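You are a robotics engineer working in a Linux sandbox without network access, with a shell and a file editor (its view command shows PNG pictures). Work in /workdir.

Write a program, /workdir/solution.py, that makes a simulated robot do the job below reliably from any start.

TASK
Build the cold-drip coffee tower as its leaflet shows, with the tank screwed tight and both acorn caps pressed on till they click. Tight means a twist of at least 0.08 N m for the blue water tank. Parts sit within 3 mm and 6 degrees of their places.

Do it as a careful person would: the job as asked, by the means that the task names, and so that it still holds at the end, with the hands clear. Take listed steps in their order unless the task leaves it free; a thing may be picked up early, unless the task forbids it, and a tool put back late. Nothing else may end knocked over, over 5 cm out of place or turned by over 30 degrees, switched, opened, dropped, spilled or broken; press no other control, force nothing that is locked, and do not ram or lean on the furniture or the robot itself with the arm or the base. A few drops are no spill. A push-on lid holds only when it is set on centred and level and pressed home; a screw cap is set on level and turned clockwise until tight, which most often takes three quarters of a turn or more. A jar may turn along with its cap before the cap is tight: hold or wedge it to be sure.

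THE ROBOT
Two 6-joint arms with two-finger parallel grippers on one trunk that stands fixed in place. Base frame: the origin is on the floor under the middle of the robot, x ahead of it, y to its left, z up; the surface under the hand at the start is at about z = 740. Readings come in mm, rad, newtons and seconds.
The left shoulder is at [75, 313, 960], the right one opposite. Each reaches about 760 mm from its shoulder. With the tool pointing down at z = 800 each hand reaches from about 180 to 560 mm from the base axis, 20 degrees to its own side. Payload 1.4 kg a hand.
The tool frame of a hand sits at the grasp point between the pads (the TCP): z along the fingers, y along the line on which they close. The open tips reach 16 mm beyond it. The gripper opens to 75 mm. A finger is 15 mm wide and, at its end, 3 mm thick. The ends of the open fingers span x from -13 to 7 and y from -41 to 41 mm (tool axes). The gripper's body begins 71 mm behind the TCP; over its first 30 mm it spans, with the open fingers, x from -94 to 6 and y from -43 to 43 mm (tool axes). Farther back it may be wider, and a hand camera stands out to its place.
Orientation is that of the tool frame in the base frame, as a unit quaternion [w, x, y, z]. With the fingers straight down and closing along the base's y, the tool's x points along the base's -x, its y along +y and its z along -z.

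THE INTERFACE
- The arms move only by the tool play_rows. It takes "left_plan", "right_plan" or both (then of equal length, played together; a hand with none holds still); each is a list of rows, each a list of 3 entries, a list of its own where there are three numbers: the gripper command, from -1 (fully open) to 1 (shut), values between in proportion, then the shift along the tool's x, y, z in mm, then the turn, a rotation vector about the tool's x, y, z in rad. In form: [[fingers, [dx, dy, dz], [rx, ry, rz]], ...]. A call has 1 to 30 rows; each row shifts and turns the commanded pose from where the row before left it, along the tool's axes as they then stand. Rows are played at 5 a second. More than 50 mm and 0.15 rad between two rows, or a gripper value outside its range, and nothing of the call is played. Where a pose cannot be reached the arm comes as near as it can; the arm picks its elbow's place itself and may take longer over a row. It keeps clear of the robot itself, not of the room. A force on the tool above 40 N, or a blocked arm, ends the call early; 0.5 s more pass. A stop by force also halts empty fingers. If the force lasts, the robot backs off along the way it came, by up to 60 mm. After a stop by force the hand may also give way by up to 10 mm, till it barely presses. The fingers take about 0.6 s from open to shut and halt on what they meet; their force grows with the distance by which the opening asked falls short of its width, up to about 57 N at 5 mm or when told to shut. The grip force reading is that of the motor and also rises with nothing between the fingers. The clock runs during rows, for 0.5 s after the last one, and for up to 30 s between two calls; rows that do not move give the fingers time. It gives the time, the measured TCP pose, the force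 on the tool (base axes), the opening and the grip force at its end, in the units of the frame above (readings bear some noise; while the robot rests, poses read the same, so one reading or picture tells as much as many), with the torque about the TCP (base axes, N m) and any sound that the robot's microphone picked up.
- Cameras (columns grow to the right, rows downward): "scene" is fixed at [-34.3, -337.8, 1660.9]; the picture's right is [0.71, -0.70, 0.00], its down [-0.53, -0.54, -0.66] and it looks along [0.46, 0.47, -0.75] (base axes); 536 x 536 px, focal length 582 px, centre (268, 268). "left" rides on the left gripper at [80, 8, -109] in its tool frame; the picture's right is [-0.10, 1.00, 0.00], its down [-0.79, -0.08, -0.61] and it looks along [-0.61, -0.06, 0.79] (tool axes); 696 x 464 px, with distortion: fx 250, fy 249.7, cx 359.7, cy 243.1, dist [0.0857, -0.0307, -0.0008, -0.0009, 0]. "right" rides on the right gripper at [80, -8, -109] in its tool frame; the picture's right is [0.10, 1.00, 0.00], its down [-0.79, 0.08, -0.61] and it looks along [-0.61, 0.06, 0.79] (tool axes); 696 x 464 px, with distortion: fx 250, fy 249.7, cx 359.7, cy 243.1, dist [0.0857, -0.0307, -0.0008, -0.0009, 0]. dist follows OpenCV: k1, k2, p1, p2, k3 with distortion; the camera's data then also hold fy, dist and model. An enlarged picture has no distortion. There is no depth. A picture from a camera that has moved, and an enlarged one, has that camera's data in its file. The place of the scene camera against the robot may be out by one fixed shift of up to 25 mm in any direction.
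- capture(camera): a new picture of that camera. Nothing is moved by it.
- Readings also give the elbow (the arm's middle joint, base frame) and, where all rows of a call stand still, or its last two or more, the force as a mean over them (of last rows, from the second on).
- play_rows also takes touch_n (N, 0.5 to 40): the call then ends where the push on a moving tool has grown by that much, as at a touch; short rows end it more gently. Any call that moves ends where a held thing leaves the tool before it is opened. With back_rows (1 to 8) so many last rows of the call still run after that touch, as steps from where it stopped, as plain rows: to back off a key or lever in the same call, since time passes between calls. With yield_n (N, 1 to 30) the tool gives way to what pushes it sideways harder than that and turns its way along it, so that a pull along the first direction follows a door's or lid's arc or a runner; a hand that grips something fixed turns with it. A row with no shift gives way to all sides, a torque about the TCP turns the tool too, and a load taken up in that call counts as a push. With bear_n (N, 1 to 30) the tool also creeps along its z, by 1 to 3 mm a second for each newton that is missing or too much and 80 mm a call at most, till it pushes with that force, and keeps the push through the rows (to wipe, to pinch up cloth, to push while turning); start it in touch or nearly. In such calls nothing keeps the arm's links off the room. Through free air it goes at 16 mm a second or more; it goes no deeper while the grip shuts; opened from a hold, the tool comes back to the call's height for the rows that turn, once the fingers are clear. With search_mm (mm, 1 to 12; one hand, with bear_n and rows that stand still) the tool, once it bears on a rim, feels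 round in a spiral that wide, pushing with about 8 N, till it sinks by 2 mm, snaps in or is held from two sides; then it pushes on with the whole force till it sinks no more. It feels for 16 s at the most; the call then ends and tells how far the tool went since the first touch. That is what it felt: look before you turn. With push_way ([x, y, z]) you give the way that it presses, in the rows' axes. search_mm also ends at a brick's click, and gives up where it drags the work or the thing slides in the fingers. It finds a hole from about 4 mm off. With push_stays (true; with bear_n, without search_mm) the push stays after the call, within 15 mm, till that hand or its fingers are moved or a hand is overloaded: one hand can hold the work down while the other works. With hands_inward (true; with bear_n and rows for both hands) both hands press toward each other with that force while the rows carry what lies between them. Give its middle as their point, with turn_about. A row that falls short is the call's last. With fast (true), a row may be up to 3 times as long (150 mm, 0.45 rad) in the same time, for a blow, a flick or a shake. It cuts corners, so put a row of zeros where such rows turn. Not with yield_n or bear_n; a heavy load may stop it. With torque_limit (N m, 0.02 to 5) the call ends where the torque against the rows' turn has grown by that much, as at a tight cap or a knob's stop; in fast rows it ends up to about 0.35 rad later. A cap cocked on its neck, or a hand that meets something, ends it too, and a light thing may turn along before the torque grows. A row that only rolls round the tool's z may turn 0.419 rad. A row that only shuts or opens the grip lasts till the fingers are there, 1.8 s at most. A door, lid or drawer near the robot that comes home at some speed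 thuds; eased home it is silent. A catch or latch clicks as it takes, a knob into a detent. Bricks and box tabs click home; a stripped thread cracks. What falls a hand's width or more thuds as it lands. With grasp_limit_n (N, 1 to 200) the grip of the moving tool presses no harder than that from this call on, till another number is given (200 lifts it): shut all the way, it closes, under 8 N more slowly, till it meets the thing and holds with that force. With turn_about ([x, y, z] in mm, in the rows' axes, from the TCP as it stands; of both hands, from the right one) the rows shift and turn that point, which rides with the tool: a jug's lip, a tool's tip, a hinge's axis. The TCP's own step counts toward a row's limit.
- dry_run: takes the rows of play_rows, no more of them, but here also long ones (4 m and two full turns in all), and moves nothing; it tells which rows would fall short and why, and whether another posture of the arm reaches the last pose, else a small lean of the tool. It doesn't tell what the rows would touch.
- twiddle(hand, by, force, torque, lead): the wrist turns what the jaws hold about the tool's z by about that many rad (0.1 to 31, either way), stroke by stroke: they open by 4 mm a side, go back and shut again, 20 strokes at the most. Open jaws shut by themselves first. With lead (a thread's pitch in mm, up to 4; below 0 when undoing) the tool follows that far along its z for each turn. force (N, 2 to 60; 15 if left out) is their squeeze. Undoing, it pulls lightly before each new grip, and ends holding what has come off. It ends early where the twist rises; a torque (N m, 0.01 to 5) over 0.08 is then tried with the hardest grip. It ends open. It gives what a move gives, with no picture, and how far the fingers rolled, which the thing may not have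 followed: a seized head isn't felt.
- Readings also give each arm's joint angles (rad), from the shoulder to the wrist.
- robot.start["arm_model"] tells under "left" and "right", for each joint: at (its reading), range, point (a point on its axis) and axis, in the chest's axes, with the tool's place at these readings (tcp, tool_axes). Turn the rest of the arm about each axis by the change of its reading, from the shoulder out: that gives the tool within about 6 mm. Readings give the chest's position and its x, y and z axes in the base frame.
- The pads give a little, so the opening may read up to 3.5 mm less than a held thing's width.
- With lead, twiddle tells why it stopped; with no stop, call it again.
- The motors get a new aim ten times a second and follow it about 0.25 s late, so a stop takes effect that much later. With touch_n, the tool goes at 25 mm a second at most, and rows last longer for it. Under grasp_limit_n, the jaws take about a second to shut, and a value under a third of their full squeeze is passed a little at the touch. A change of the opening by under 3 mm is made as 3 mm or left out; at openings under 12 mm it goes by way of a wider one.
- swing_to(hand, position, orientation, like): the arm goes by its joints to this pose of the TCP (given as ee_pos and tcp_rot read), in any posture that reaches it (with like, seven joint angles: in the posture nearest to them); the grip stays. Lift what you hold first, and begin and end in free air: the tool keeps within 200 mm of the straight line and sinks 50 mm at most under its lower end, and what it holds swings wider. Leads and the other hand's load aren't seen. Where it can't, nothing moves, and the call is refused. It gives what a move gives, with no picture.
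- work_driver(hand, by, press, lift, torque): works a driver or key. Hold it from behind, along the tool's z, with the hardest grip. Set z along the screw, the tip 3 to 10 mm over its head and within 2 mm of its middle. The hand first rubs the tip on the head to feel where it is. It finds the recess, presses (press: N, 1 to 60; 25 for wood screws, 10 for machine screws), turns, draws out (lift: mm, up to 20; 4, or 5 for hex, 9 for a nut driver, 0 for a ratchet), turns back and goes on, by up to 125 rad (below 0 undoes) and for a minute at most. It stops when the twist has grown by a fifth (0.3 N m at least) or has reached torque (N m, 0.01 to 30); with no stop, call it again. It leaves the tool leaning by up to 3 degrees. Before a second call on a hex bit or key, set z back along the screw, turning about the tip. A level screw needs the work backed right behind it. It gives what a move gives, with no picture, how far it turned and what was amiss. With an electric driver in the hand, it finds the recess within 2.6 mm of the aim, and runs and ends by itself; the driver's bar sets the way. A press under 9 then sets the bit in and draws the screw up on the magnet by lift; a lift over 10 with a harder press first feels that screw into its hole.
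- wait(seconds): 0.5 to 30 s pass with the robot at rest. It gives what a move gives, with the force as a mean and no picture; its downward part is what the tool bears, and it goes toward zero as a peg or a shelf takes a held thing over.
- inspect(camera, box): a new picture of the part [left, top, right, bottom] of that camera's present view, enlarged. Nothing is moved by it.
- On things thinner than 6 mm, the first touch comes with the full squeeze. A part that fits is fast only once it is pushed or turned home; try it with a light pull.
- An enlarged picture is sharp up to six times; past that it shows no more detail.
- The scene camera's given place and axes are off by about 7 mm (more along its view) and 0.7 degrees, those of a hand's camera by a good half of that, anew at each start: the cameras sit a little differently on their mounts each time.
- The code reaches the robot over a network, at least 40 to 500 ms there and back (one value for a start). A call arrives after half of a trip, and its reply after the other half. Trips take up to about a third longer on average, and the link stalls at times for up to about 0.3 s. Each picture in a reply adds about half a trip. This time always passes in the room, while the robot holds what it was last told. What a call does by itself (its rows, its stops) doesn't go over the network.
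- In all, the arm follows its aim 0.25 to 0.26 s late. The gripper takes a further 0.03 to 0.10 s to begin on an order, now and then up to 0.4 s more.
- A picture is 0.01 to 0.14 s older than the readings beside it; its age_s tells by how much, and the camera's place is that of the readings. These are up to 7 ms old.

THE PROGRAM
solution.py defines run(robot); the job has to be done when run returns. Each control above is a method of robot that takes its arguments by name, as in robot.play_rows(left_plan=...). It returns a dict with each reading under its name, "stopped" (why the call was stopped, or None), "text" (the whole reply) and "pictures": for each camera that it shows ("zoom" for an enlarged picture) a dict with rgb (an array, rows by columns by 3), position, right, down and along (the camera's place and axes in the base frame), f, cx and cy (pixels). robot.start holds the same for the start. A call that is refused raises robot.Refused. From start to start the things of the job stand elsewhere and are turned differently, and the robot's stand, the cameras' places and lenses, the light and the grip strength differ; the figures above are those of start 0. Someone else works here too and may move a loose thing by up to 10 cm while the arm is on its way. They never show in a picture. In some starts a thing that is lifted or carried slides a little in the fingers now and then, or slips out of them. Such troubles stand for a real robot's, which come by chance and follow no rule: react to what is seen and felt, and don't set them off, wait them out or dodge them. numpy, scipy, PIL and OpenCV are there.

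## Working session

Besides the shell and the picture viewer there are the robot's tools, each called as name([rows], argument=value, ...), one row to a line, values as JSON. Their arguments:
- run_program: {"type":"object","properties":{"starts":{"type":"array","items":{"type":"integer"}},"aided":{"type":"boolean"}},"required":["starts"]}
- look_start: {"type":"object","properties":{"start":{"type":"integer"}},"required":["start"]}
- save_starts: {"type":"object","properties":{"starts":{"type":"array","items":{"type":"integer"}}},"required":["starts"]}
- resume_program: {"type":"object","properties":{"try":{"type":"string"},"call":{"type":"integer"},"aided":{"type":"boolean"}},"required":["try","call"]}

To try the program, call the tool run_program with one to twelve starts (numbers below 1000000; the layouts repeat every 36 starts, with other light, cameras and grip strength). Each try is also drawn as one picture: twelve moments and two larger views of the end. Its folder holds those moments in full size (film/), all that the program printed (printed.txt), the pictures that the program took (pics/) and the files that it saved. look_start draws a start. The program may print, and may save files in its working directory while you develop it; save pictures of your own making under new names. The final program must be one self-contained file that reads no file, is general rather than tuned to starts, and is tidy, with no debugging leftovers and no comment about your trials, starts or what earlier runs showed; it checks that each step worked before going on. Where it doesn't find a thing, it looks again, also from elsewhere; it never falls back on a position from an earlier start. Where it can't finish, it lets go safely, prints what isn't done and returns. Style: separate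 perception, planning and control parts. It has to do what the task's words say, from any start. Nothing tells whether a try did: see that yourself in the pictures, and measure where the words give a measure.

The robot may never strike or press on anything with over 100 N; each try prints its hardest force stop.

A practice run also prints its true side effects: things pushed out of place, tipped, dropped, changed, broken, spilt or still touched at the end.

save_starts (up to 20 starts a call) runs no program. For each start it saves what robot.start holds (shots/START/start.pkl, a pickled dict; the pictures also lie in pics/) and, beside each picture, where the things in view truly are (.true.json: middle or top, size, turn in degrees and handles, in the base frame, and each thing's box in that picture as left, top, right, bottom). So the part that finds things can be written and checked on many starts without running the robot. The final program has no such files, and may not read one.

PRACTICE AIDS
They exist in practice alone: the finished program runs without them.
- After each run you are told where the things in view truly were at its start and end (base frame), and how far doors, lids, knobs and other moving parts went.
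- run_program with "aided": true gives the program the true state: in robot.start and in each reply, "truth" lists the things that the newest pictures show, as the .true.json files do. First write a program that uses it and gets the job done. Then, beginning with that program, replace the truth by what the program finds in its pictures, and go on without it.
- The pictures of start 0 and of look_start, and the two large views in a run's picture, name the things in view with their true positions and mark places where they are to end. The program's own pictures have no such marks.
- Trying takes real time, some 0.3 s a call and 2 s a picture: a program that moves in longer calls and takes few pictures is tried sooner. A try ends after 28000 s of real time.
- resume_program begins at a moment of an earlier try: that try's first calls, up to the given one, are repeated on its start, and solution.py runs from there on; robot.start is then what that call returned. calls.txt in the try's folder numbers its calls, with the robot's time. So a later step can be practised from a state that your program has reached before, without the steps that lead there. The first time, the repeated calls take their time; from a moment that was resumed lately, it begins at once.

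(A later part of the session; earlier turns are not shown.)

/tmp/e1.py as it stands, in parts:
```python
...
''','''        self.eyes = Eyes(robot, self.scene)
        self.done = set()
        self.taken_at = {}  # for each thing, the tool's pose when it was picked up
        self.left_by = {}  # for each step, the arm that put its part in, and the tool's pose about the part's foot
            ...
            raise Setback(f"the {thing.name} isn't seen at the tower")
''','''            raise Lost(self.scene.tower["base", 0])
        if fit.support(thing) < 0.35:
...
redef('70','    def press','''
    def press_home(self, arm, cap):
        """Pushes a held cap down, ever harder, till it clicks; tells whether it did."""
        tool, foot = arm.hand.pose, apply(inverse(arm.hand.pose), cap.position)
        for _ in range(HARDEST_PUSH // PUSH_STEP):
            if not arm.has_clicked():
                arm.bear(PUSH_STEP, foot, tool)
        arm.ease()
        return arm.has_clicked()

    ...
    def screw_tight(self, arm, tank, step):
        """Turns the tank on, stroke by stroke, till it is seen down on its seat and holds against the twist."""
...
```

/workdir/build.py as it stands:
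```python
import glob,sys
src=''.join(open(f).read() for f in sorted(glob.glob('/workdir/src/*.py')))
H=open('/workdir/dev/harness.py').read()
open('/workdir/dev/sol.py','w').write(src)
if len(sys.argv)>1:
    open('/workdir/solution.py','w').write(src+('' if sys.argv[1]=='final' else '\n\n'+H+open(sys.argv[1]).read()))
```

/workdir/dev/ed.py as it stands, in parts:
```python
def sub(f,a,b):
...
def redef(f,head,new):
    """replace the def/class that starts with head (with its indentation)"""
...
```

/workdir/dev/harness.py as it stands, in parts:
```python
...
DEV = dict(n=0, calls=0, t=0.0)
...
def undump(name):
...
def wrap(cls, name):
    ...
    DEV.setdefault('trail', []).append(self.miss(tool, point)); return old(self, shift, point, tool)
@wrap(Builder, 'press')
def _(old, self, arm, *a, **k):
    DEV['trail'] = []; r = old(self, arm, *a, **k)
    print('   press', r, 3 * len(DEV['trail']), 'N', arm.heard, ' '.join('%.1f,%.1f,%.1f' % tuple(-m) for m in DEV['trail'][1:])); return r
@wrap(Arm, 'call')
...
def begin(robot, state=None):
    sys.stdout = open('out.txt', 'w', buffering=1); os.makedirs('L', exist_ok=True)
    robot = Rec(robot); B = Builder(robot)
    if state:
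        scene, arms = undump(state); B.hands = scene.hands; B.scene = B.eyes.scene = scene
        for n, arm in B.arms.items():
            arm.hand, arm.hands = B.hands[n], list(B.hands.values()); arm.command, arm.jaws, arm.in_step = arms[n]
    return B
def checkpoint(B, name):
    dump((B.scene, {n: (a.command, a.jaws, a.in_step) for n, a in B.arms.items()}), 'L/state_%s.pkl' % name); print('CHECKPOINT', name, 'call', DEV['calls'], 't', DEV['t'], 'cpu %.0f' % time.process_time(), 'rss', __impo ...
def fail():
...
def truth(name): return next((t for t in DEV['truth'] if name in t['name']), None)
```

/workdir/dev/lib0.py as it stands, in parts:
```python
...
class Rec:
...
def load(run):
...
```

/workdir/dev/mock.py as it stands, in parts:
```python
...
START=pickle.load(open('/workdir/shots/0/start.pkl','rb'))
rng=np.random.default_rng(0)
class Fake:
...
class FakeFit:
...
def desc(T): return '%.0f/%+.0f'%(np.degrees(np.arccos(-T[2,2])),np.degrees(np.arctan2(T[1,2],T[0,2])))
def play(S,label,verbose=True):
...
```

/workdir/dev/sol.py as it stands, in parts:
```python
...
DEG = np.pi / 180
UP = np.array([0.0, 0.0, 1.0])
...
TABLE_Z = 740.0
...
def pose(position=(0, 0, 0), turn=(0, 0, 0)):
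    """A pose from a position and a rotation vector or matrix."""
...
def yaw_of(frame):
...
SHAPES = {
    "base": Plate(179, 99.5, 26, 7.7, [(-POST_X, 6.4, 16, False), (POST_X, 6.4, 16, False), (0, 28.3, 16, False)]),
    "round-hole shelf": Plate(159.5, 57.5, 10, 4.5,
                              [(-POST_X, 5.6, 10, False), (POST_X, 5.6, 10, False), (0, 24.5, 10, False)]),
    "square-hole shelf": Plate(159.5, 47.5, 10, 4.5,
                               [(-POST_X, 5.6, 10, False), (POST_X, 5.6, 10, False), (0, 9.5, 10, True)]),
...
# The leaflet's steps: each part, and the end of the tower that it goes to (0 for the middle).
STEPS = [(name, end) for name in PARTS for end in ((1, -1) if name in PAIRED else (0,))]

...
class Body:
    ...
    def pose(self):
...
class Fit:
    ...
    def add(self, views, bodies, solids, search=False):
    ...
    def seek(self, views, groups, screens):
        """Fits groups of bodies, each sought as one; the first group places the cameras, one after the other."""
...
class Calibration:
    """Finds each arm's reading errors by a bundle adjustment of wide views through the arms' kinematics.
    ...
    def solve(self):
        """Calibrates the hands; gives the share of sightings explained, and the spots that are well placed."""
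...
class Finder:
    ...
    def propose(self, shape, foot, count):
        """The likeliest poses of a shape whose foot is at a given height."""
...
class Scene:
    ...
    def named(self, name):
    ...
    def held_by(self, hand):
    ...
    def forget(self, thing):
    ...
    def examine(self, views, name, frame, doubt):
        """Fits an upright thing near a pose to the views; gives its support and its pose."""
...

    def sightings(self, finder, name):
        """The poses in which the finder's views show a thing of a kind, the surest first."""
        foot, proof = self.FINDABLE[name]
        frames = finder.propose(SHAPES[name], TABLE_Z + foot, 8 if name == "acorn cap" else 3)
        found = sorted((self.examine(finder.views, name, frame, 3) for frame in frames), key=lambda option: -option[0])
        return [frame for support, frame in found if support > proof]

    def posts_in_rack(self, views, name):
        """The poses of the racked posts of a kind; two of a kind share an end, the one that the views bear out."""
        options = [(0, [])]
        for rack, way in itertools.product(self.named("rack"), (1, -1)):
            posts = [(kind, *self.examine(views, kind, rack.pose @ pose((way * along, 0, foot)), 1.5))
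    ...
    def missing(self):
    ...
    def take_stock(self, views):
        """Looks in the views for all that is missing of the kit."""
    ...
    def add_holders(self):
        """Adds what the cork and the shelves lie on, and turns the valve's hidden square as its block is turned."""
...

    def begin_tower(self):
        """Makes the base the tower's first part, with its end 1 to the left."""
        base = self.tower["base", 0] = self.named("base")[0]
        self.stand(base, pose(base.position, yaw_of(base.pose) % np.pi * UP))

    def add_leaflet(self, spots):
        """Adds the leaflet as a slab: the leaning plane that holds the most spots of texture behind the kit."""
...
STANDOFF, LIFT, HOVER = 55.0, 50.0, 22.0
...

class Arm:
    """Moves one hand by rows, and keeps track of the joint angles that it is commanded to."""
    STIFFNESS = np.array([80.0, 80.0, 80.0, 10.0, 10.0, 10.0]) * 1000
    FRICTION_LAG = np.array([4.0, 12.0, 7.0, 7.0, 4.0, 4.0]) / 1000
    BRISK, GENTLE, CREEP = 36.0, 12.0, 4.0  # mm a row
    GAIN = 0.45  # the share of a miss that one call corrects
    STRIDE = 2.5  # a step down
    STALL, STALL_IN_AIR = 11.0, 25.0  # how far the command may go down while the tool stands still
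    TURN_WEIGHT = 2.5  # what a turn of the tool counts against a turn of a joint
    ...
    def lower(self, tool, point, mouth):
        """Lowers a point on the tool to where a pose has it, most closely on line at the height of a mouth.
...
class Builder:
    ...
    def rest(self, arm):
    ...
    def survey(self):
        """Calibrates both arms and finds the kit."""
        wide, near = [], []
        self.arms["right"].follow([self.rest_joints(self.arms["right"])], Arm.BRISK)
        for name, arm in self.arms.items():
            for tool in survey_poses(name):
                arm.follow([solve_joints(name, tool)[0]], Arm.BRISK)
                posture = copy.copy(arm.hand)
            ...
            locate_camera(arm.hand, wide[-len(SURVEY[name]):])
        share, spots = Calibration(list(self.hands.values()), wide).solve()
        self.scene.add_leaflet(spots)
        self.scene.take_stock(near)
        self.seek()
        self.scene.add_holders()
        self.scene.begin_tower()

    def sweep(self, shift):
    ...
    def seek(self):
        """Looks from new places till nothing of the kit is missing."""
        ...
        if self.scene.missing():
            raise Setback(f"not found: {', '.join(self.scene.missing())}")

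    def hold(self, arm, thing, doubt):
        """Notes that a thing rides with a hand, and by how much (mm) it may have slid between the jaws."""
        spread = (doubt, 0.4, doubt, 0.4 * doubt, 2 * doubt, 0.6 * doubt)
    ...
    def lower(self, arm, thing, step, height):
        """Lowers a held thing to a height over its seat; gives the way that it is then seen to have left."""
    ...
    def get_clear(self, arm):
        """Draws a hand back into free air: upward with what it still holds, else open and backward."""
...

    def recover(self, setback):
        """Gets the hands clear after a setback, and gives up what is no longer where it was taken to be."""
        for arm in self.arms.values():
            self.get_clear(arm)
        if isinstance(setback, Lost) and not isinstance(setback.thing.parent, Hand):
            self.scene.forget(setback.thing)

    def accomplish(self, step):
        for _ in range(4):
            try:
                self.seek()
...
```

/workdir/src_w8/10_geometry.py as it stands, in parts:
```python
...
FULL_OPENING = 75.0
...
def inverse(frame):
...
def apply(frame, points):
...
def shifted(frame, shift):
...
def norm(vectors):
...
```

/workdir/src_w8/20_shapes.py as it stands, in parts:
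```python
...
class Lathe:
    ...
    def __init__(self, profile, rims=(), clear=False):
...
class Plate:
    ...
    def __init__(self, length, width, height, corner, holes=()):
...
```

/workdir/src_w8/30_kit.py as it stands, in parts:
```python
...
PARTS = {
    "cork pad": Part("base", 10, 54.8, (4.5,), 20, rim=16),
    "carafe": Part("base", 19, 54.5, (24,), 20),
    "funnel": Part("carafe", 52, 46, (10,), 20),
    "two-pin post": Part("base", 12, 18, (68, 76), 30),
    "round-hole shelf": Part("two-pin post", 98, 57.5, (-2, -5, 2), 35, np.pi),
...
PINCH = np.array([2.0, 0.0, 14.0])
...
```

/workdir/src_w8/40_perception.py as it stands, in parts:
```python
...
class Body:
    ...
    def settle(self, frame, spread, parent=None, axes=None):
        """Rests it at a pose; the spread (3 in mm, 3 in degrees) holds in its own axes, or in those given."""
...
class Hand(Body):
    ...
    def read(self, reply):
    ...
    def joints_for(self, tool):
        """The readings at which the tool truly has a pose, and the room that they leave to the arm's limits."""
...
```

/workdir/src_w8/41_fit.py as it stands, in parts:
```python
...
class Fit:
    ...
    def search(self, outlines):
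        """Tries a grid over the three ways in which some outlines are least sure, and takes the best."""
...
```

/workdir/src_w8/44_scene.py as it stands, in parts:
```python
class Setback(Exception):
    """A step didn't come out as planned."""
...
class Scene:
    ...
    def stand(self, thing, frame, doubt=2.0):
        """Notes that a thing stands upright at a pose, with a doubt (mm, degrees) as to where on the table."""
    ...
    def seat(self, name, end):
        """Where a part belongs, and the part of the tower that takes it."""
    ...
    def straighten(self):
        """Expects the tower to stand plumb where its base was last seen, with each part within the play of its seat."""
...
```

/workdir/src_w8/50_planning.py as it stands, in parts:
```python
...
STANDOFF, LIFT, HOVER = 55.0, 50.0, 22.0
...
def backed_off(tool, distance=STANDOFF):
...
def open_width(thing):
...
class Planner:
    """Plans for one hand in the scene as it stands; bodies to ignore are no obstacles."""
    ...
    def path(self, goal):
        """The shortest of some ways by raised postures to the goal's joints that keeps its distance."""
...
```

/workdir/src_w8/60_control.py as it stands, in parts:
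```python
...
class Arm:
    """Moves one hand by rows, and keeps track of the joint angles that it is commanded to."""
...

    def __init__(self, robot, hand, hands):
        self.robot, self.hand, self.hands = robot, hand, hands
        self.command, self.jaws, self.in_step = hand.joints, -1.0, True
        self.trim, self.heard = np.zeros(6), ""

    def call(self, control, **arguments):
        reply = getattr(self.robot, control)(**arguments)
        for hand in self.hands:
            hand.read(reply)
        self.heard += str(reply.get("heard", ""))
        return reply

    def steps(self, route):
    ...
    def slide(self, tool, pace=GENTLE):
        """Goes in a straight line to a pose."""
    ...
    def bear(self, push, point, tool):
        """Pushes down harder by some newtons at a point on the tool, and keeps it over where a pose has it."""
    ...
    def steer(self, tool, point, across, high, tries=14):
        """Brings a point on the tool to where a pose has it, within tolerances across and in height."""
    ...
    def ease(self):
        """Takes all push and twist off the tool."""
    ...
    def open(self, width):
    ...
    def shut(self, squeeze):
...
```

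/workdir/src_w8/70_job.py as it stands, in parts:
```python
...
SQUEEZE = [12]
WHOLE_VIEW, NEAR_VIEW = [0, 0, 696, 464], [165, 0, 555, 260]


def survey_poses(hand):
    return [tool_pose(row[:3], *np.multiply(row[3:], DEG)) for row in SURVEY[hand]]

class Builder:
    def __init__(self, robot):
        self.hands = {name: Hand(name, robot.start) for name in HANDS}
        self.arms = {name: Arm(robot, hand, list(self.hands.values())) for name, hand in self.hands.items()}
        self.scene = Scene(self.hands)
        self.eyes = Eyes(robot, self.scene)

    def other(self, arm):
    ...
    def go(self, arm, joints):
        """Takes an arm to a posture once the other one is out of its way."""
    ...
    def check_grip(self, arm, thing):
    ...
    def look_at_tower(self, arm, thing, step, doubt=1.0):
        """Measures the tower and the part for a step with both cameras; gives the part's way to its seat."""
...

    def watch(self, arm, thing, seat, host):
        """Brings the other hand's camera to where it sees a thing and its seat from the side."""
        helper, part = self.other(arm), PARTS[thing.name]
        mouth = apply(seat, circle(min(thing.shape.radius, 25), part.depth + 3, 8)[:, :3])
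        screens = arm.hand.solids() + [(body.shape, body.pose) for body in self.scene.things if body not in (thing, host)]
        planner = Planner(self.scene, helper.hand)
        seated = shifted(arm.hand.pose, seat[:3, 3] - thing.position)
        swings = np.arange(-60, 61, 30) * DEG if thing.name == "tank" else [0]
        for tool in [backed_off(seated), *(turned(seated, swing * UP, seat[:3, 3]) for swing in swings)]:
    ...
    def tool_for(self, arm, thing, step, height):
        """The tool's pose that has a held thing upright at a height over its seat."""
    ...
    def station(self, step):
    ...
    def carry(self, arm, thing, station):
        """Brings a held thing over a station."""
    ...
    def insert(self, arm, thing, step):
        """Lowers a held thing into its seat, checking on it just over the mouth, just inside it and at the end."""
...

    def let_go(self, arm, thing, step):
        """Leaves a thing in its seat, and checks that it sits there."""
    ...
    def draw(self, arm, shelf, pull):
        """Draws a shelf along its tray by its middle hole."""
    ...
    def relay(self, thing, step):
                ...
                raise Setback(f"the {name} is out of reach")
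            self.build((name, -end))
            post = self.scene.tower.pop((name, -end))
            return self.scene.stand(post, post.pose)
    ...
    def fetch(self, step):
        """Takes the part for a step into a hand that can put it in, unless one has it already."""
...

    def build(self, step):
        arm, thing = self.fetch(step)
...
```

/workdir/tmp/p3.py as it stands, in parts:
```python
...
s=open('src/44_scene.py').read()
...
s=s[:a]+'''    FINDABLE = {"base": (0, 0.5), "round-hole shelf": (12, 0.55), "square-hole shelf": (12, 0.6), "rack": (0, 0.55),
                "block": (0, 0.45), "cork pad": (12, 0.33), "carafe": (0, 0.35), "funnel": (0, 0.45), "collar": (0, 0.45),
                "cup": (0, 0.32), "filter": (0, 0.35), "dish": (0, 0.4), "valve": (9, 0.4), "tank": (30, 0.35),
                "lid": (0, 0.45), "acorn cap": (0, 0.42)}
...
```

```bash
cd /workdir && for s in 0 3 4 6 7 11 13 14 17 18; do awk '/^STEP..acorn/{p=1;printf "| "} /^STEP..valve/{p=0} p&&/off seat/{sub(/.*off seat/,""); sub(/tilt.*/,""); gsub(/[\[\]]/,""); printf "%s ",$3} p&&/press/{printf "P%s%s ",$2,$3}' runs/023_start$s/out.txt; echo; done; grep -h "CHECKPOINT" runs/023_start0/out.txt | awk '{printf "%s:%s/%d ",$2,$4,$6}'; cat dev/t7.py | head -30
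```

```text
survey:61/62 0:92/129 1:129/176 2:164/221 3:215/281 4:267/342 5:309/399 6:339/441 7:378/491 8:428/552 9:458/594 10:498/649 11:538/703 12:581/760 13:621/816 14:687/907 15:739/969 16:989/1395 17:1019/1440 import numpy as np
def show(r,label,*names):
    print(label,'t%.1f'%r['time_s'],*r['left_ee_pos'],'w',r['left_width'],'g',r['left_grip_force'],r.get('heard',''),r['stopped'] or '',' '.join('%s:%d,%d,%d/%d/%d'%(t['name'][:5],*t['centre'],t['yaw'],t['tilt']) for t in r['truth'] if any(n in t['name'] for n in names)))
def grip(robot,w,n=1,**k): return robot.play_rows(left_plan=[[1-2*w/75,[0,0,0],[0,0,0]]]*n,**k)
from scipy.spatial.transform import Rotation
def variant():
    k=int(open('/workdir/tmp/counter').read());open('/workdir/tmp/counter','w').write(str(k+1));return k
def move(robot,r,d,n=4,g=1.0,**k):
    R=Rotation.from_quat(np.roll(r['left_tcp_rot'],-1)).as_matrix();return robot.play_rows(left_plan=[[g,(R.T@np.array(d,float)/n).tolist(),[0,0,0]]]*n,**k)
def jolt(a,b):
    A,B=a['truth'],b['truth']
    return max(abs((p['yaw']-q['yaw']+180)%360-180) for p,q in zip(A,B)), max(np.linalg.norm(np.subtract(p['centre'],q['centre'])) for p,q in zip(A,B))
def shelf(r): return next(t for t in r['truth'] if 'square' in t['name'])
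class Boom(Exception): pass
class Bed:
    def __init__(s,robot): s.robot=robot; s.r=robot.wait(seconds=0.5); s.out=[]; s.c0=np.array([*s.r['truth'][0]['centre'][:2],948])
    def do(s,label,b):
        a=s.r; j=jolt(a,b); s.r=b
        if j[0]>5 or j[1]>6: s.out.append('%s:%d/%d'%(label,*j))
        if j[1]>14 or b.get('heard') or b['stopped']:
            print(*s.out); show(a,'before','square','valve'); show(b,label,'square','valve'); print(a['left_wrist_force'],a['left_moment']); raise Boom
        return b
    def note(s):
        v=next(t for t in s.r['truth'] if 'valve' in t['name']); s.out.append('|%d,%d,%d'%tuple(np.array(v['centre'])-s.c0))
    def grip(s,w,n=1,**k): return s.do('g%d'%w,grip(s.robot,w,n,**k))
    def move(s,d,g=1.0,n=1,**k): return s.do('move',move(s.robot,s.r,d,n,g,**k))
def harsh(B, arm, n, wide, label):
    robot = arm.robot; robot.tag = dict(h='left', before=arm.command, where=['harsh', 'harsh']); rng = np.random.default_rng(1); b = Bed(robot); g = 1 - 2 * wide / 75
    try:
        for i in range(n):
```

```bash
cd /workdir && cat > dev/caps.py <<'EOF'
import re,glob,sys
for f in sorted(glob.glob('/workdir/runs/%s_*/out.txt'%sys.argv[1])):
    p=0;o=[]
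    for l in open(f):
        if l.startswith('STEP'): p='acorn' in l; o+=['|']*p
        m=re.search(r'off seat \[(.*?)\]',l)
        if p and m: o.append(m.group(1).split()[2])
        if p and l.startswith('   press'): o.append('P'+''.join(l.split()[1:3]))
    print(f.split('/')[-2],*o)
EOF
python3 dev/caps.py 023
```

```text
023_start0 | 34.8 15.5 2.3 PTrue12 0.4 | 27. 13.6 3.8 2.1 1.2 PFalse33 1.1
023_start11 | 34.5 14.4 1.3 PTrue15 0.3 | 39. 15.8 7.7 4.2 2.3 1.1 PFalse33 0.8
023_start13 | 35.4 12.9 1.5 PTrue15 0.3 | 36.2 12. 1.8 1.4 PFalse33 1.4
023_start14 | 38.2 14.8 2.1 PTrue15 0.2 | 37. 13.5 12.1 1.4 1.3 PFalse33 1.3
023_start17 | 37. 15.1 1.4 PTrue18 0.4 | 36.5 14.3 0.8 0.7 PFalse33 0.6
023_start18 | 35.3 15.2 3.7 1.6 PTrue15 0. | 37.9 14.2 12. 9. 16.5 15.2 10. 4. 1.1 1.2 PFalse33 1.3
023_start3 | 37.7 15.6 2.1 PTrue18 0.2 | 36.6 15.4 2.6 1.3 PFalse33 1.2
023_start4 | 34.4 14.4 1.9 PTrue15 0. | 35.3 15.3 3.5 0.9 0.7 PFalse33 0.6
023_start6 | 31.8 16.1 2.2 PTrue12 0.2 | 35. 16. 11.8 3.8 1.9 1.1 PFalse33 0.7
023_start7 | 33.3 12.6 1.4 PTrue18 0.1 | 33. 13.5 3.7 1.8 1.1 PFalse33 0.9
```

```bash
cd /workdir && cat >> /tmp/e1.py <<'EOF'
sub('70','''WHOLE_VIEW, NEAR_VIEW = [0, 0, 696, 464], [165, 0, 555, 260]
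''','''WHOLE_VIEW, NEAR_VIEW = [0, 0, 696, 464], [165, 0, 555, 260]
PUSH_STEP, HARDEST_PUSH = 3, 30
FIRM_TWIST = 0.14  # N m over the free run; the task asks for 0.08, the rest covers the reading's doubt
MOST_STROKES, MOST_TRIES = 30, 5
''')
sub('60','''    def __init__(self, robot, hand, hands):
        self.robot, self.hand, self.hands = robot, hand, hands
        self.command, self.jaws, self.in_step = hand.joints, -1.0, True
        self.trim, self.heard = np.zeros(6), ""

    def call(self, control, **arguments):
        reply = getattr(self.robot, control)(**arguments)
        for hand in self.hands:
            hand.read(reply)
        self.heard += str(reply.get("heard", ""))
        return reply
''','''    def __init__(self, robot, hand, hands, sounds):
        self.robot, self.hand, self.hands, self.sounds = robot, hand, hands, sounds
        self.command, self.jaws, self.in_step, self.trim = hand.joints, -1.0, True, np.zeros(6)

    def call(self, control, **arguments):
        try:
            reply = getattr(self.robot, control)(**arguments)
        except self.robot.Refused as refusal:
            raise Setback(f"the {self.hand.name} arm refused a move: {refusal}") from refusal
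        for hand in self.hands:
            hand.read(reply)
        self.sounds.update(sound for sound in ("snap", "click", "pop") if sound in str(reply.get("heard")))
        return reply
''')
sub('70','''        self.arms = {name: Arm(robot, hand, list(self.hands.values())) for name, hand in self.hands.items()}
''','''        self.sounds = set()
        self.arms = {name: Arm(robot, hand, list(self.hands.values()), self.sounds) for name, hand in self.hands.items()}
''')
redef('70','    def press_home','''
    def has_clicked(self):
        return bool(self.sounds & {"snap", "click"})

    def press_home(self, arm, cap):
        """Pushes a held cap down, ever harder, till it clicks."""
        tool, foot = arm.hand.pose, apply(inverse(arm.hand.pose), cap.position)
        for _ in range(HARDEST_PUSH // PUSH_STEP):
            if not self.has_clicked():
                arm.bear(PUSH_STEP, foot, tool)
        arm.ease()
''')
redef('70','    def let_go','''
    def let_go(self, arm, thing):
        if arm.jaws > 0.99:
            arm.shut(3)
            arm.open(open_width(thing))
        arm.slide(backed_off(arm.hand.pose))

    def check_seated(self, arm, thing, step):
        """Checks that a part sits in its seat; one that stands too high counts as loose again."""
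        height = -self.look_at_tower(arm, thing, step)[2]
        if height > PARTS[thing.name].proud + 2:
            self.scene.stand(self.scene.tower.pop(step), thing.pose)
            raise Setback(f"the {thing.name} isn't down in its seat")
        if thing.name == "acorn cap" and height > 0.5 and not self.has_clicked():
            raise Setback("the acorn cap hasn't clicked")
''')
sub('70','''            self.build((name, -end))
''','''            self.build((name, -end))
''')
redef('70','    def build','''
    def put_in(self, step):
        """Brings the part for a step into its seat, and keeps hold of it."""
        arm, thing = self.fetch(step)
        self.carry(arm, thing, self.station(step))
        self.watch(arm, thing, step, self.tool_for(arm, thing, step, 0))
        self.insert(arm, thing, step)
        self.left_by[step] = arm, shifted(self.tool_for(arm, thing, step, 0), -self.scene.seat(*step)[0][:3, 3])
        self.scene.tower[step] = thing
        self.scene.straighten()

    def come_back(self, step):
        """Looks afresh at a part that is in the tower already, and takes hold of it if it has to be fastened."""
        (arm, grip), thing = self.left_by[step], self.scene.tower[step]
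        arm.jaws = 1 - 2 * open_width(thing) / FULL_OPENING
        self.go(arm, arm.hand.joints_for(backed_off(shifted(grip, thing.position)))[0])
        self.watch(arm, thing, step, shifted(grip, thing.position))
        self.look_at_tower(arm, thing, step)
        if PARTS[thing.name].proud:
            arm.steer(shifted(grip, thing.position), PINCH, 1.2, 1.0)
            arm.shut(PARTS[thing.name].squeeze)
            self.check_grip(arm, thing)

    def build(self, step):
        self.sounds -= {"snap", "click"}
        if step in self.scene.tower:
            self.come_back(step)
        else:
            self.put_in(step)
        arm, thing = self.left_by[step][0], self.scene.tower[step]
        if thing.name == "acorn cap":
            self.press_home(arm, thing)
        if thing.name == "tank":
            self.screw_tight(arm, thing, step)
        self.let_go(arm, thing, shifted(self.left_by[step][1], thing.position))
        self.check_seated(arm, thing, step)
''')
sub('70','''        self.let_go(arm, thing, shifted(self.left_by[step][1], thing.position))
''','''        if norm(arm.hand.position - thing.position - self.left_by[step][1][:3, 3]) < STANDOFF / 2 or thing.name == "tank":
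            self.let_go(arm, thing)
''')
sub('70','''    def watch(self, arm, thing, seat, host):
        """Brings the other hand's camera to where it sees a thing and its seat from the side."""
        helper, part = self.other(arm), PARTS[thing.name]
''','''    def watch(self, arm, thing, step, seated):
        """Brings the other hand's camera to where it sees a part's seat from the side, clear of the seated tool."""
        helper, part, (seat, host) = self.other(arm), PARTS[thing.name], self.scene.seat(*step)
''')
sub('70','''        seated = shifted(arm.hand.pose, seat[:3, 3] - thing.position)
''','')
EOF
echo
```

```text
(no output)
```

```bash
cd /workdir && cat >> /tmp/e1.py <<'EOF'
redef('70','    def let_go','''
    def let_go(self, arm, thing):
        if arm.jaws > 0.99:
            arm.shut(3)
            arm.open(open_width(thing))
        arm.slide(backed_off(arm.hand.pose))

    def fasten(self, arm, thing, step):
        """Fastens a part that is held in its seat, if it needs that, and lets go of it."""
        if thing.name == "acorn cap":
            self.press_home(arm, thing)
        if thing.name == "tank":
            self.screw_tight(arm, thing, step)
        self.let_go(arm, thing)
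''')
sub('70','''        self.scene.tower[step] = thing
        self.scene.straighten()

    def come_back''','''        self.scene.tower[step] = thing
        self.scene.straighten()
        self.fasten(arm, thing, step)

    def come_back''')
sub('70','''            arm.shut(PARTS[thing.name].squeeze)
            self.check_grip(arm, thing)

    def build''','''            arm.shut(PARTS[thing.name].squeeze)
            self.check_grip(arm, thing)
            self.fasten(arm, thing, step)

    def build''')
redef('70','    def build','''
    def build(self, step):
        self.sounds -= CLICKS
        if step in self.scene.tower:
            self.come_back(step)
        else:
            self.put_in(step)
        self.check_seated(self.left_by[step][0], self.scene.tower[step], step)
''')
redef('70','    def has_clicked','')
sub('70','            if not self.has_clicked():','            if not self.sounds & CLICKS:')
sub('70','and not self.has_clicked():','and not self.sounds & CLICKS:')
sub('60','''class Arm:''','''CLICKS, POP = {"snap", "click"}, "pop"  # what is heard when a cap goes home, and when it comes off


class Arm:''')
sub('60','for sound in ("snap", "click", "pop") if','for sound in (*CLICKS, POP) if')
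sub('70','''        self.done = set()
''','''        self.to_do, self.doubted = list(STEPS), set()
''')
sub('70','''        share, spots = Calibration(list(self.hands.values()), wide).solve()
        self.scene.add_leaflet(spots)
        self.scene.take_stock(near)
        self.seek()
        self.scene.add_holders()
        self.scene.begin_tower()
''','''        share, spots = Calibration(list(self.hands.values()), wide).solve()
        self.scene.add_leaflet(spots)
        self.scene.take_stock(near)
        self.persist(self.scene.add_holders)
''')
sub('70','''            raise Setback(f"not found: {', '.join(self.scene.missing())}")
''','''            raise Setback(f"not found: {', '.join(self.scene.missing())}")
        if BASE not in self.scene.tower:
            self.scene.found_tower()
''')
sub('70','self.scene.tower["base", 0]','self.scene.tower[BASE]')
sub('30','''STEPS = [''','''BASE = ("base", 0)
STEPS = [''')
redef('44','    def begin_tower','''
    def found_tower(self):
        """Makes the base the tower's first part, with its end 1 to the left."""
        base = self.named("base")[0]
        self.stand(base, pose(base.position, yaw_of(base.pose) % np.pi * UP))
        self.tower = {BASE: base, **self.tower}
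        self.straighten()
''')
redef('44','    def sightings','''
    def sightings(self, finder, name):
        """The poses in which the finder's views show a thing of a kind on its holder or on the table, the surest first."""
        holder, proof = self.FINDABLE[name]
        for foot in sorted({holder, 0}, reverse=True):
            frames = finder.propose(SHAPES[name], TABLE_Z + foot, 8 if name == "acorn cap" else 3)
            found = sorted((self.examine(finder.views, name, frame, 3) for frame in frames), key=lambda option: -option[0])
            if found[0][0] > proof:
                return [frame for support, frame in found if support > proof]
        return []
''')
redef('70','    def recover','''
    def recover(self, setback):
        """Gives up what isn't where it was taken to be, a part of the tower at the second time; gets the hands clear."""
        if isinstance(setback, Lost) and not isinstance(setback.thing.parent, Hand):
            if setback.thing in self.doubted or setback.thing not in self.scene.tower.values():
                self.scene.forget(setback.thing)
            self.doubted.add(setback.thing)
        for arm in self.arms.values():
            self.get_clear(arm)
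''')
redef('70','    def accomplish','''
    def persist(self, action):
        """Does something once the whole kit is found, and tries again after setbacks."""
        trouble, self.doubted = None, set()
        for _ in range(MOST_TRIES):
            try:
                if trouble:
                    print(f"Trying again: {trouble}.")
                    self.recover(trouble)
                self.seek()
                return action()
            except Setback as setback:
                trouble = setback
        raise trouble

    def assemble(self):
        """Takes the leaflet's steps in turn; if a cap is heard to come off, the caps are pressed home again."""
        for _ in range(2 * len(STEPS)):
            if not self.to_do:
                return
            self.persist(lambda: self.build(self.to_do[0]))
            self.to_do[:1] = [step for step in self.scene.tower if step[0] == "acorn cap" and POP in self.sounds]
            self.sounds.clear()

    def put_back(self, arm, thing):
        """Returns a held thing to where it was taken from."""
        tool = self.taken_at[thing]
        self.go(arm, arm.hand.joints_for(shifted(tool, LIFT * UP))[0])
        arm.lower(tool, PINCH, apply(tool, PINCH)[2] + HOVER)
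        self.scene.stand(thing, thing.pose)
        self.let_go(arm, thing)

    def withdraw(self):
        """Empties both hands and parks them."""
        for arm in self.arms.values():
            self.get_clear(arm)
            for thing in self.scene.held_by(arm.hand):
                self.put_back(arm, thing)
        for arm in reversed(self.arms.values()):
            self.rest(arm)


def run(robot):
    builder = Builder(robot)
    for stages in ((builder.survey, builder.assemble), (builder.withdraw,)):
        try:
            for stage in stages:
                stage()
        except Exception as trouble:
            print(f"Stopped: {trouble}.")
    print(f"Not done: {', '.join(name for name, _ in builder.to_do)}." if builder.to_do else "The tower is built.")
''')
# harness
sub('/workdir/dev/harness.py','''@wrap(Builder, 'press')
def _(old, self, arm, *a, **k):
    DEV['trail'] = []; r = old(self, arm, *a, **k)
    print('   press', r, 3 * len(DEV['trail']), 'N', arm.heard,''','''@wrap(Builder, 'stroke')
def _(old, self, arm, tool, foot, span, near, idle):
    DEV['tw'] = []; i = np.median(idle[-20:] or [0.1]); r = old(self, arm, tool, foot, span, near, idle)
    print('   twists c%d span %.0f idle %.0f' % (DEV['calls'], span / DEG, 100 * i), *DEV['tw'], r, *self.sounds); return r
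@wrap(Arm, 'twist')
def _(old, self):
    r = old(self); s, b = (truth('square'), truth('base')) if 'truth' in DEV else (None, None)
    DEV['tw'].append('%.0f' % (100 * r) + ('/%d' % ((s['yaw'] - b['yaw'] + 90) % 180 - 90) if s and b else '')); return r
@wrap(Builder, 'build')
def _(old, self, step):
    DEV['step'] = step; print('STEP', step)
    try: r = old(self, step)
    except Exception: fail(); raise
    checkpoint(self, STEPS.index(step)); return r
@wrap(Builder, 'survey')
def _(old, self):
    try: r = old(self)
    except Exception: fail(); raise
    checkpoint(self, 'survey'); return r
@wrap(Builder, 'press_home')
def _(old, self, arm, *a, **k):
    DEV['trail'] = []; r = old(self, arm, *a, **k)
    print('   press', bool(self.sounds), 3 * len(DEV['trail']), 'N', self.sounds,''')
sub('/workdir/dev/harness.py','''        scene, arms = undump(state); B.hands''','''        scene, arms, B.left_by, B.taken_at = undump(state); B.hands''')
sub('/workdir/dev/harness.py','''for n, a in B.arms.items()}), 'L/state''','''for n, a in B.arms.items()}, B.left_by, B.taken_at), 'L/state''')
EOF
python3 /tmp/e1.py && cat > dev/t1.py <<'EOF'
_run = run
def run(robot):
    real = sys.stdout; sys.stdout = open('out.txt', 'w', buffering=1); os.makedirs('L', exist_ok=True)
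    robot = Rec(robot); _run(robot)
    print(*[l[:110] for l in open('out.txt').read().split('\n') if l.startswith(('Trying', 'Stopped', 'Not done', 'The tower'))][-4:], sep='\n', file=real)
EOF
sed -n '/^class Rec/,/^def /p' dev/lib0.py | head -40; cat dev/mock.py | head -40; python3 build.py dev/t1.py; python3 -m pyflakes dev/sol.py 2>&1 | head
```

```text
class Rec:
    def __init__(s,robot):
        s._r=robot;s.start=robot.start;s.Refused=robot.Refused;s.f=open('log.pkl','wb');s.tag=None
        s._put('start',{},robot.start)
    def _put(s,name,kw,r):
        r=dict(r);r['pictures']={c:{k:v for k,v in p.items() if k!='rgb'} for c,p in r.get('pictures',{}).items()}
        pickle.dump(dict(name=name,kw=kw,r=r,tag=s.tag),s.f);s.f.flush()
    def __getattr__(s,name):
        def f(**kw):
            r=getattr(s._r,name)(**kw);s._put(name,kw,r);return r
        return f
def load(run):
import sys; sys.path.insert(0,'/workdir/dev')
from data import *
import sol,traceback,glob
class U(pickle.Unpickler):
    def persistent_load(s,k): return SHAPES[k]
def undump(f): return U(open(f,'rb')).load()
START=pickle.load(open('/workdir/shots/0/start.pkl','rb'))
rng=np.random.default_rng(0)
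class Fake:
    Refused=RuntimeError
    def __init__(s): s.start=START;s.T={h:lib0.readpose(START,h) for h in HANDS};s.w={h:75. for h in HANDS};s.t=0;s.worst=(99,)
    def reply(s):
        r=dict(stopped=None,text='',heard='snap')
        for h,T in s.T.items(): r[h+'_ee_pos']=T[:3,3];r[h+'_tcp_rot']=np.roll(Rotation.from_matrix(T[:3,:3]).as_quat(),1);r[h+'_width']=s.w[h];r[h+'_grip_force']=20;r[h+'_moment']=[0,0,0];r[h+'_wrist_force']=[0,0,0]
        return r
    def wait(s,**k): return s.reply()
    def play_rows(s,**k):
        for h in HANDS:
            for g,d,w in k.get(h+'_plan',[]):
                assert norm(np.array(d))<=50 and norm(np.array(w))<=0.15,'row too long'
                s.T[h]=s.T[h]@pose(d,w);s.t+=0.2
                assert solve_joints(h,s.T[h])[1]>0,'unreachable row'
                H=s.B.hands[h];p=apply(H.at(solve_joints(h,s.T[h])[0]).pose,PINCH)
                near=[PARTS[t.name].width for t in s.B.scene.things if t.name==s.name and norm((t.position-p)[:2])<8 and -5<(p-t.position)[2]<t.shape.height+5]
                s.w[h]=max([(1-g)*37.5]+near+[PARTS[t.name].width for t in s.B.scene.held_by(H)])
        s.t+=0.7;return s.reply()
class FakeFit:
    def support(s,*b): return 0.8
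def look(self,hands,points,groups,*a,**k):
    t=groups[-1][-1]
    if isinstance(t.parent,Hand): t.deviation=rng.normal(0,0.1,6)
    return FakeFit()
Eyes.look=look;Arm.FRICTION_LAG=np.zeros(6);Arm.STIFFNESS=Arm.STIFFNESS*1e3
def desc(T): return '%.0f/%+.0f'%(np.degrees(np.arccos(-T[2,2])),np.degrees(np.arctan2(T[1,2],T[0,2])))
def play(S,label,verbose=True):
    R=Fake();B=R.B=Builder(R);B.scene=B.eyes.scene=S;B.hands=S.hands;S.begin_tower();S.tray=S.fixtures[2][1];log=[];t0=time.time()
    for t in S.things: t.shape=SHAPES[t.name]
    for n,a in B.arms.items(): a.hand,a.hands=S.hands[n],list(S.hands.values());a.hand.read(START)
    pick=B.pick;draw=B.draw
    B.pick=lambda arm,thing,tool:(log.append(thing.name[:3]+arm.hand.name[0].upper()+desc(tool)),pick(arm,thing,tool))
python3.13: No module named pyflakes
```

```bash
cd /workdir && cat > /tmp/e2.py <<'EOF'
import sys; sys.path.insert(0,'/workdir/dev')
from ed import *
sub('70','self.left_by[step] = arm, shifted(','self.left_by[step] = arm.hand.name, shifted(')
sub('70','''        (arm, grip), thing = self.left_by[step], self.scene.tower[step]
''','''        name, grip = self.left_by[step]
        arm, thing = self.arms[name], self.scene.tower[step]
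''')
sub('70','self.check_seated(self.left_by[step][0], ','self.check_seated(self.arms[self.left_by[step][0]], ')
sub('70','the arm that put its part in','the hand that put its part in')
EOF
python3 /tmp/e2.py; python3 build.py dev/t1.py; sed -n '41,70p' dev/mock.py; cat dev/data.py | head -20
```

```text
    B.draw=lambda *a:(log.append('DRAW'),draw(*a))
    sw=Planner.swing if not hasattr(Planner,'sw') else Planner.sw;Planner.sw=sw;Planner.swing=lambda *a:(lambda r:(log.append('sw%.0f'%(r/DEG)),r)[1])(sw(*a))
    sol.print=lambda *a,**k:None
    try:
        for step in STEPS: R.name=step[0];B.build(step)
        print(label,'ok %.0fs cpu %.0f'%(R.t,time.time()-t0),' '.join(l for l in log if verbose or l[3]!='L'))
    except Exception as e: print(label,'FAIL',step,repr(e),[f.name for f in traceback.extract_tb(e.__traceback__)][1:],' '.join(log[-3:]))
if __name__=='__main__':
    for s in sys.argv[1:]: play(pickle.load(open(f'tmp/scene{s}.pkl','rb')),s)
import sys,os; sys.path.insert(0,'/workdir/dev')
os.environ['OPENBLAS_NUM_THREADS']='1'
from sol import *
import lib0,pickle,time
cv2.setNumThreads(1)
def pic(p): return dict(p,rgb=cv2.imread(p['file'])[...,::-1])
def survey_data(run):
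    L=lib0.load(run);hands={h:Hand(h,L[0]['r']) for h in HANDS};wide=[];near=[];truth={}
    for e in L:
        for t in e['r'].get('truth',[]) or []: truth[(t['name'],*t['centre'])]=t
        if 'left_ee_pos' in e['r']:
            for h in hands.values(): h.read(e['r'])
        if e['name']=='inspect' and len(near)<20:
            p=pic(e['r']['pictures']['zoom'])
            if e['kw']['box'][0]==0: wide.append(View(p,copy.copy(hands[e['kw']['camera']])))
            else: near.append(View(p,wide[-1].hand))
    return hands,wide,near,list(truth.values())
def calibrated(s):
    run=f'runs/008_start{s}';_,wide,near,truth=survey_data(run);hands,P,X=pickle.load(open(run+'/cal.pkl','rb'))
    for a,b,p in zip(wide,near,P): a.hand=b.hand=p
```

```bash
cd /workdir && python3 - <<'EOF'
s=open('dev/mock.py').read()
i=s.index('def play(S,label')
s=s[:i]+'''def play(S,label,faults=0.0,verbose=True):
    R=Fake();B=R.B=Builder(R);B.scene=B.eyes.scene=S;B.hands=S.hands;S.tower={};S.found_tower();S.tray=S.fixtures[2][1];log=[];t0=time.time()
    for t in S.things: t.shape=SHAPES[t.name]
    for n,a in B.arms.items(): a.hand,a.hands=S.hands[n],list(S.hands.values());a.hand.read(START)
    pick=B.pick;draw=B.draw;build=B.build;n=[0]
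    B.pick=lambda arm,thing,tool:(log.append(thing.name[:3]+arm.hand.name[0].upper()+desc(tool)),pick(arm,thing,tool))
    B.draw=lambda *a:(log.append('DRAW'),draw(*a))
    def b(step): R.name=step[0];build(step)
    B.build=b
    def twist(self):
        n[0]+=1
        if n[0]>30:
            t=S.tower['tank',0];t.settle(S.seat('tank',0)[0],np.zeros(6),t.parent)
        return 0.3*(n[0]>45)
    Arm.twist=twist
    FakeFit.support=lambda s,*b:0.8*(rng.random()>faults or not b[0] in S.tower.values())
    sw=Planner.swing if not hasattr(Planner,'sw') else Planner.sw;Planner.sw=sw;Planner.swing=lambda *a:(lambda r:(log.append('sw%.0f'%(r/DEG)),r)[1])(sw(*a))
    try:
        B.assemble()
        print(label,'ok %.0fs cpu %.0f'%(R.t,time.time()-t0),' '.join(l for l in log if verbose or l[3]!='L'))
    except Exception as e: print(label,'FAIL',B.to_do[:1],repr(e),[f.name for f in traceback.extract_tb(e.__traceback__)][1:],' '.join(log[-3:]))
    B.withdraw()
if __name__=='__main__':
    for s in sys.argv[2:]: play(pickle.load(open(f'tmp/scene{s}.pkl','rb')),s,float(sys.argv[1]))
'''
open('dev/mock.py','w').write(s)
EOF
ls tmp/scene* | head -20; timeout 550 python3 dev/mock.py 0.03 3 7 2>&1 | cut -c1-420 | head -40
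```

```text
tmp/scene10.pkl
tmp/scene11.pkl
tmp/scene12.pkl
tmp/scene13.pkl
tmp/scene2.pkl
tmp/scene3.pkl
tmp/scene4.pkl
tmp/scene5.pkl
tmp/scene6.pkl
tmp/scene7.pkl
tmp/scene8.pkl
tmp/scene9.pkl
Trying again: the base isn't where it should be.
Trying again: the tank isn't where it should be.
3 ok 813s cpu 24 corL15/+24 carL20/+36 funL20/+24 twoL40/-26 twoL50/-26 rouL20/+26 colL25/+0 cupL25/-12 filL25/-24 disL25/-36 socL60/-50 socR60/+10 squL32/+44 acoL40/-48 acoL30/-48 valL35/-46 tanL40/-36 sw50 sw-45 sw50 sw-50 lidL40/-60
Trying again: the base isn't where it should be.
Trying again: the base isn't where it should be.
Trying again: the base isn't where it should be.
Trying again: the socket post isn't where it should be.
Trying again: the square-hole shelf isn't where it should be.
Trying again: the base isn't where it should be.
Trying again: the base isn't where it should be.
7 FAIL [('valve', 0)] AttributeError("'Fake' object has no attribute 'inspect'") ['assemble', 'persist', 'seek', 'sweep', 'view'] acoL25/-36 acoL25/-48 valL25/+3
```

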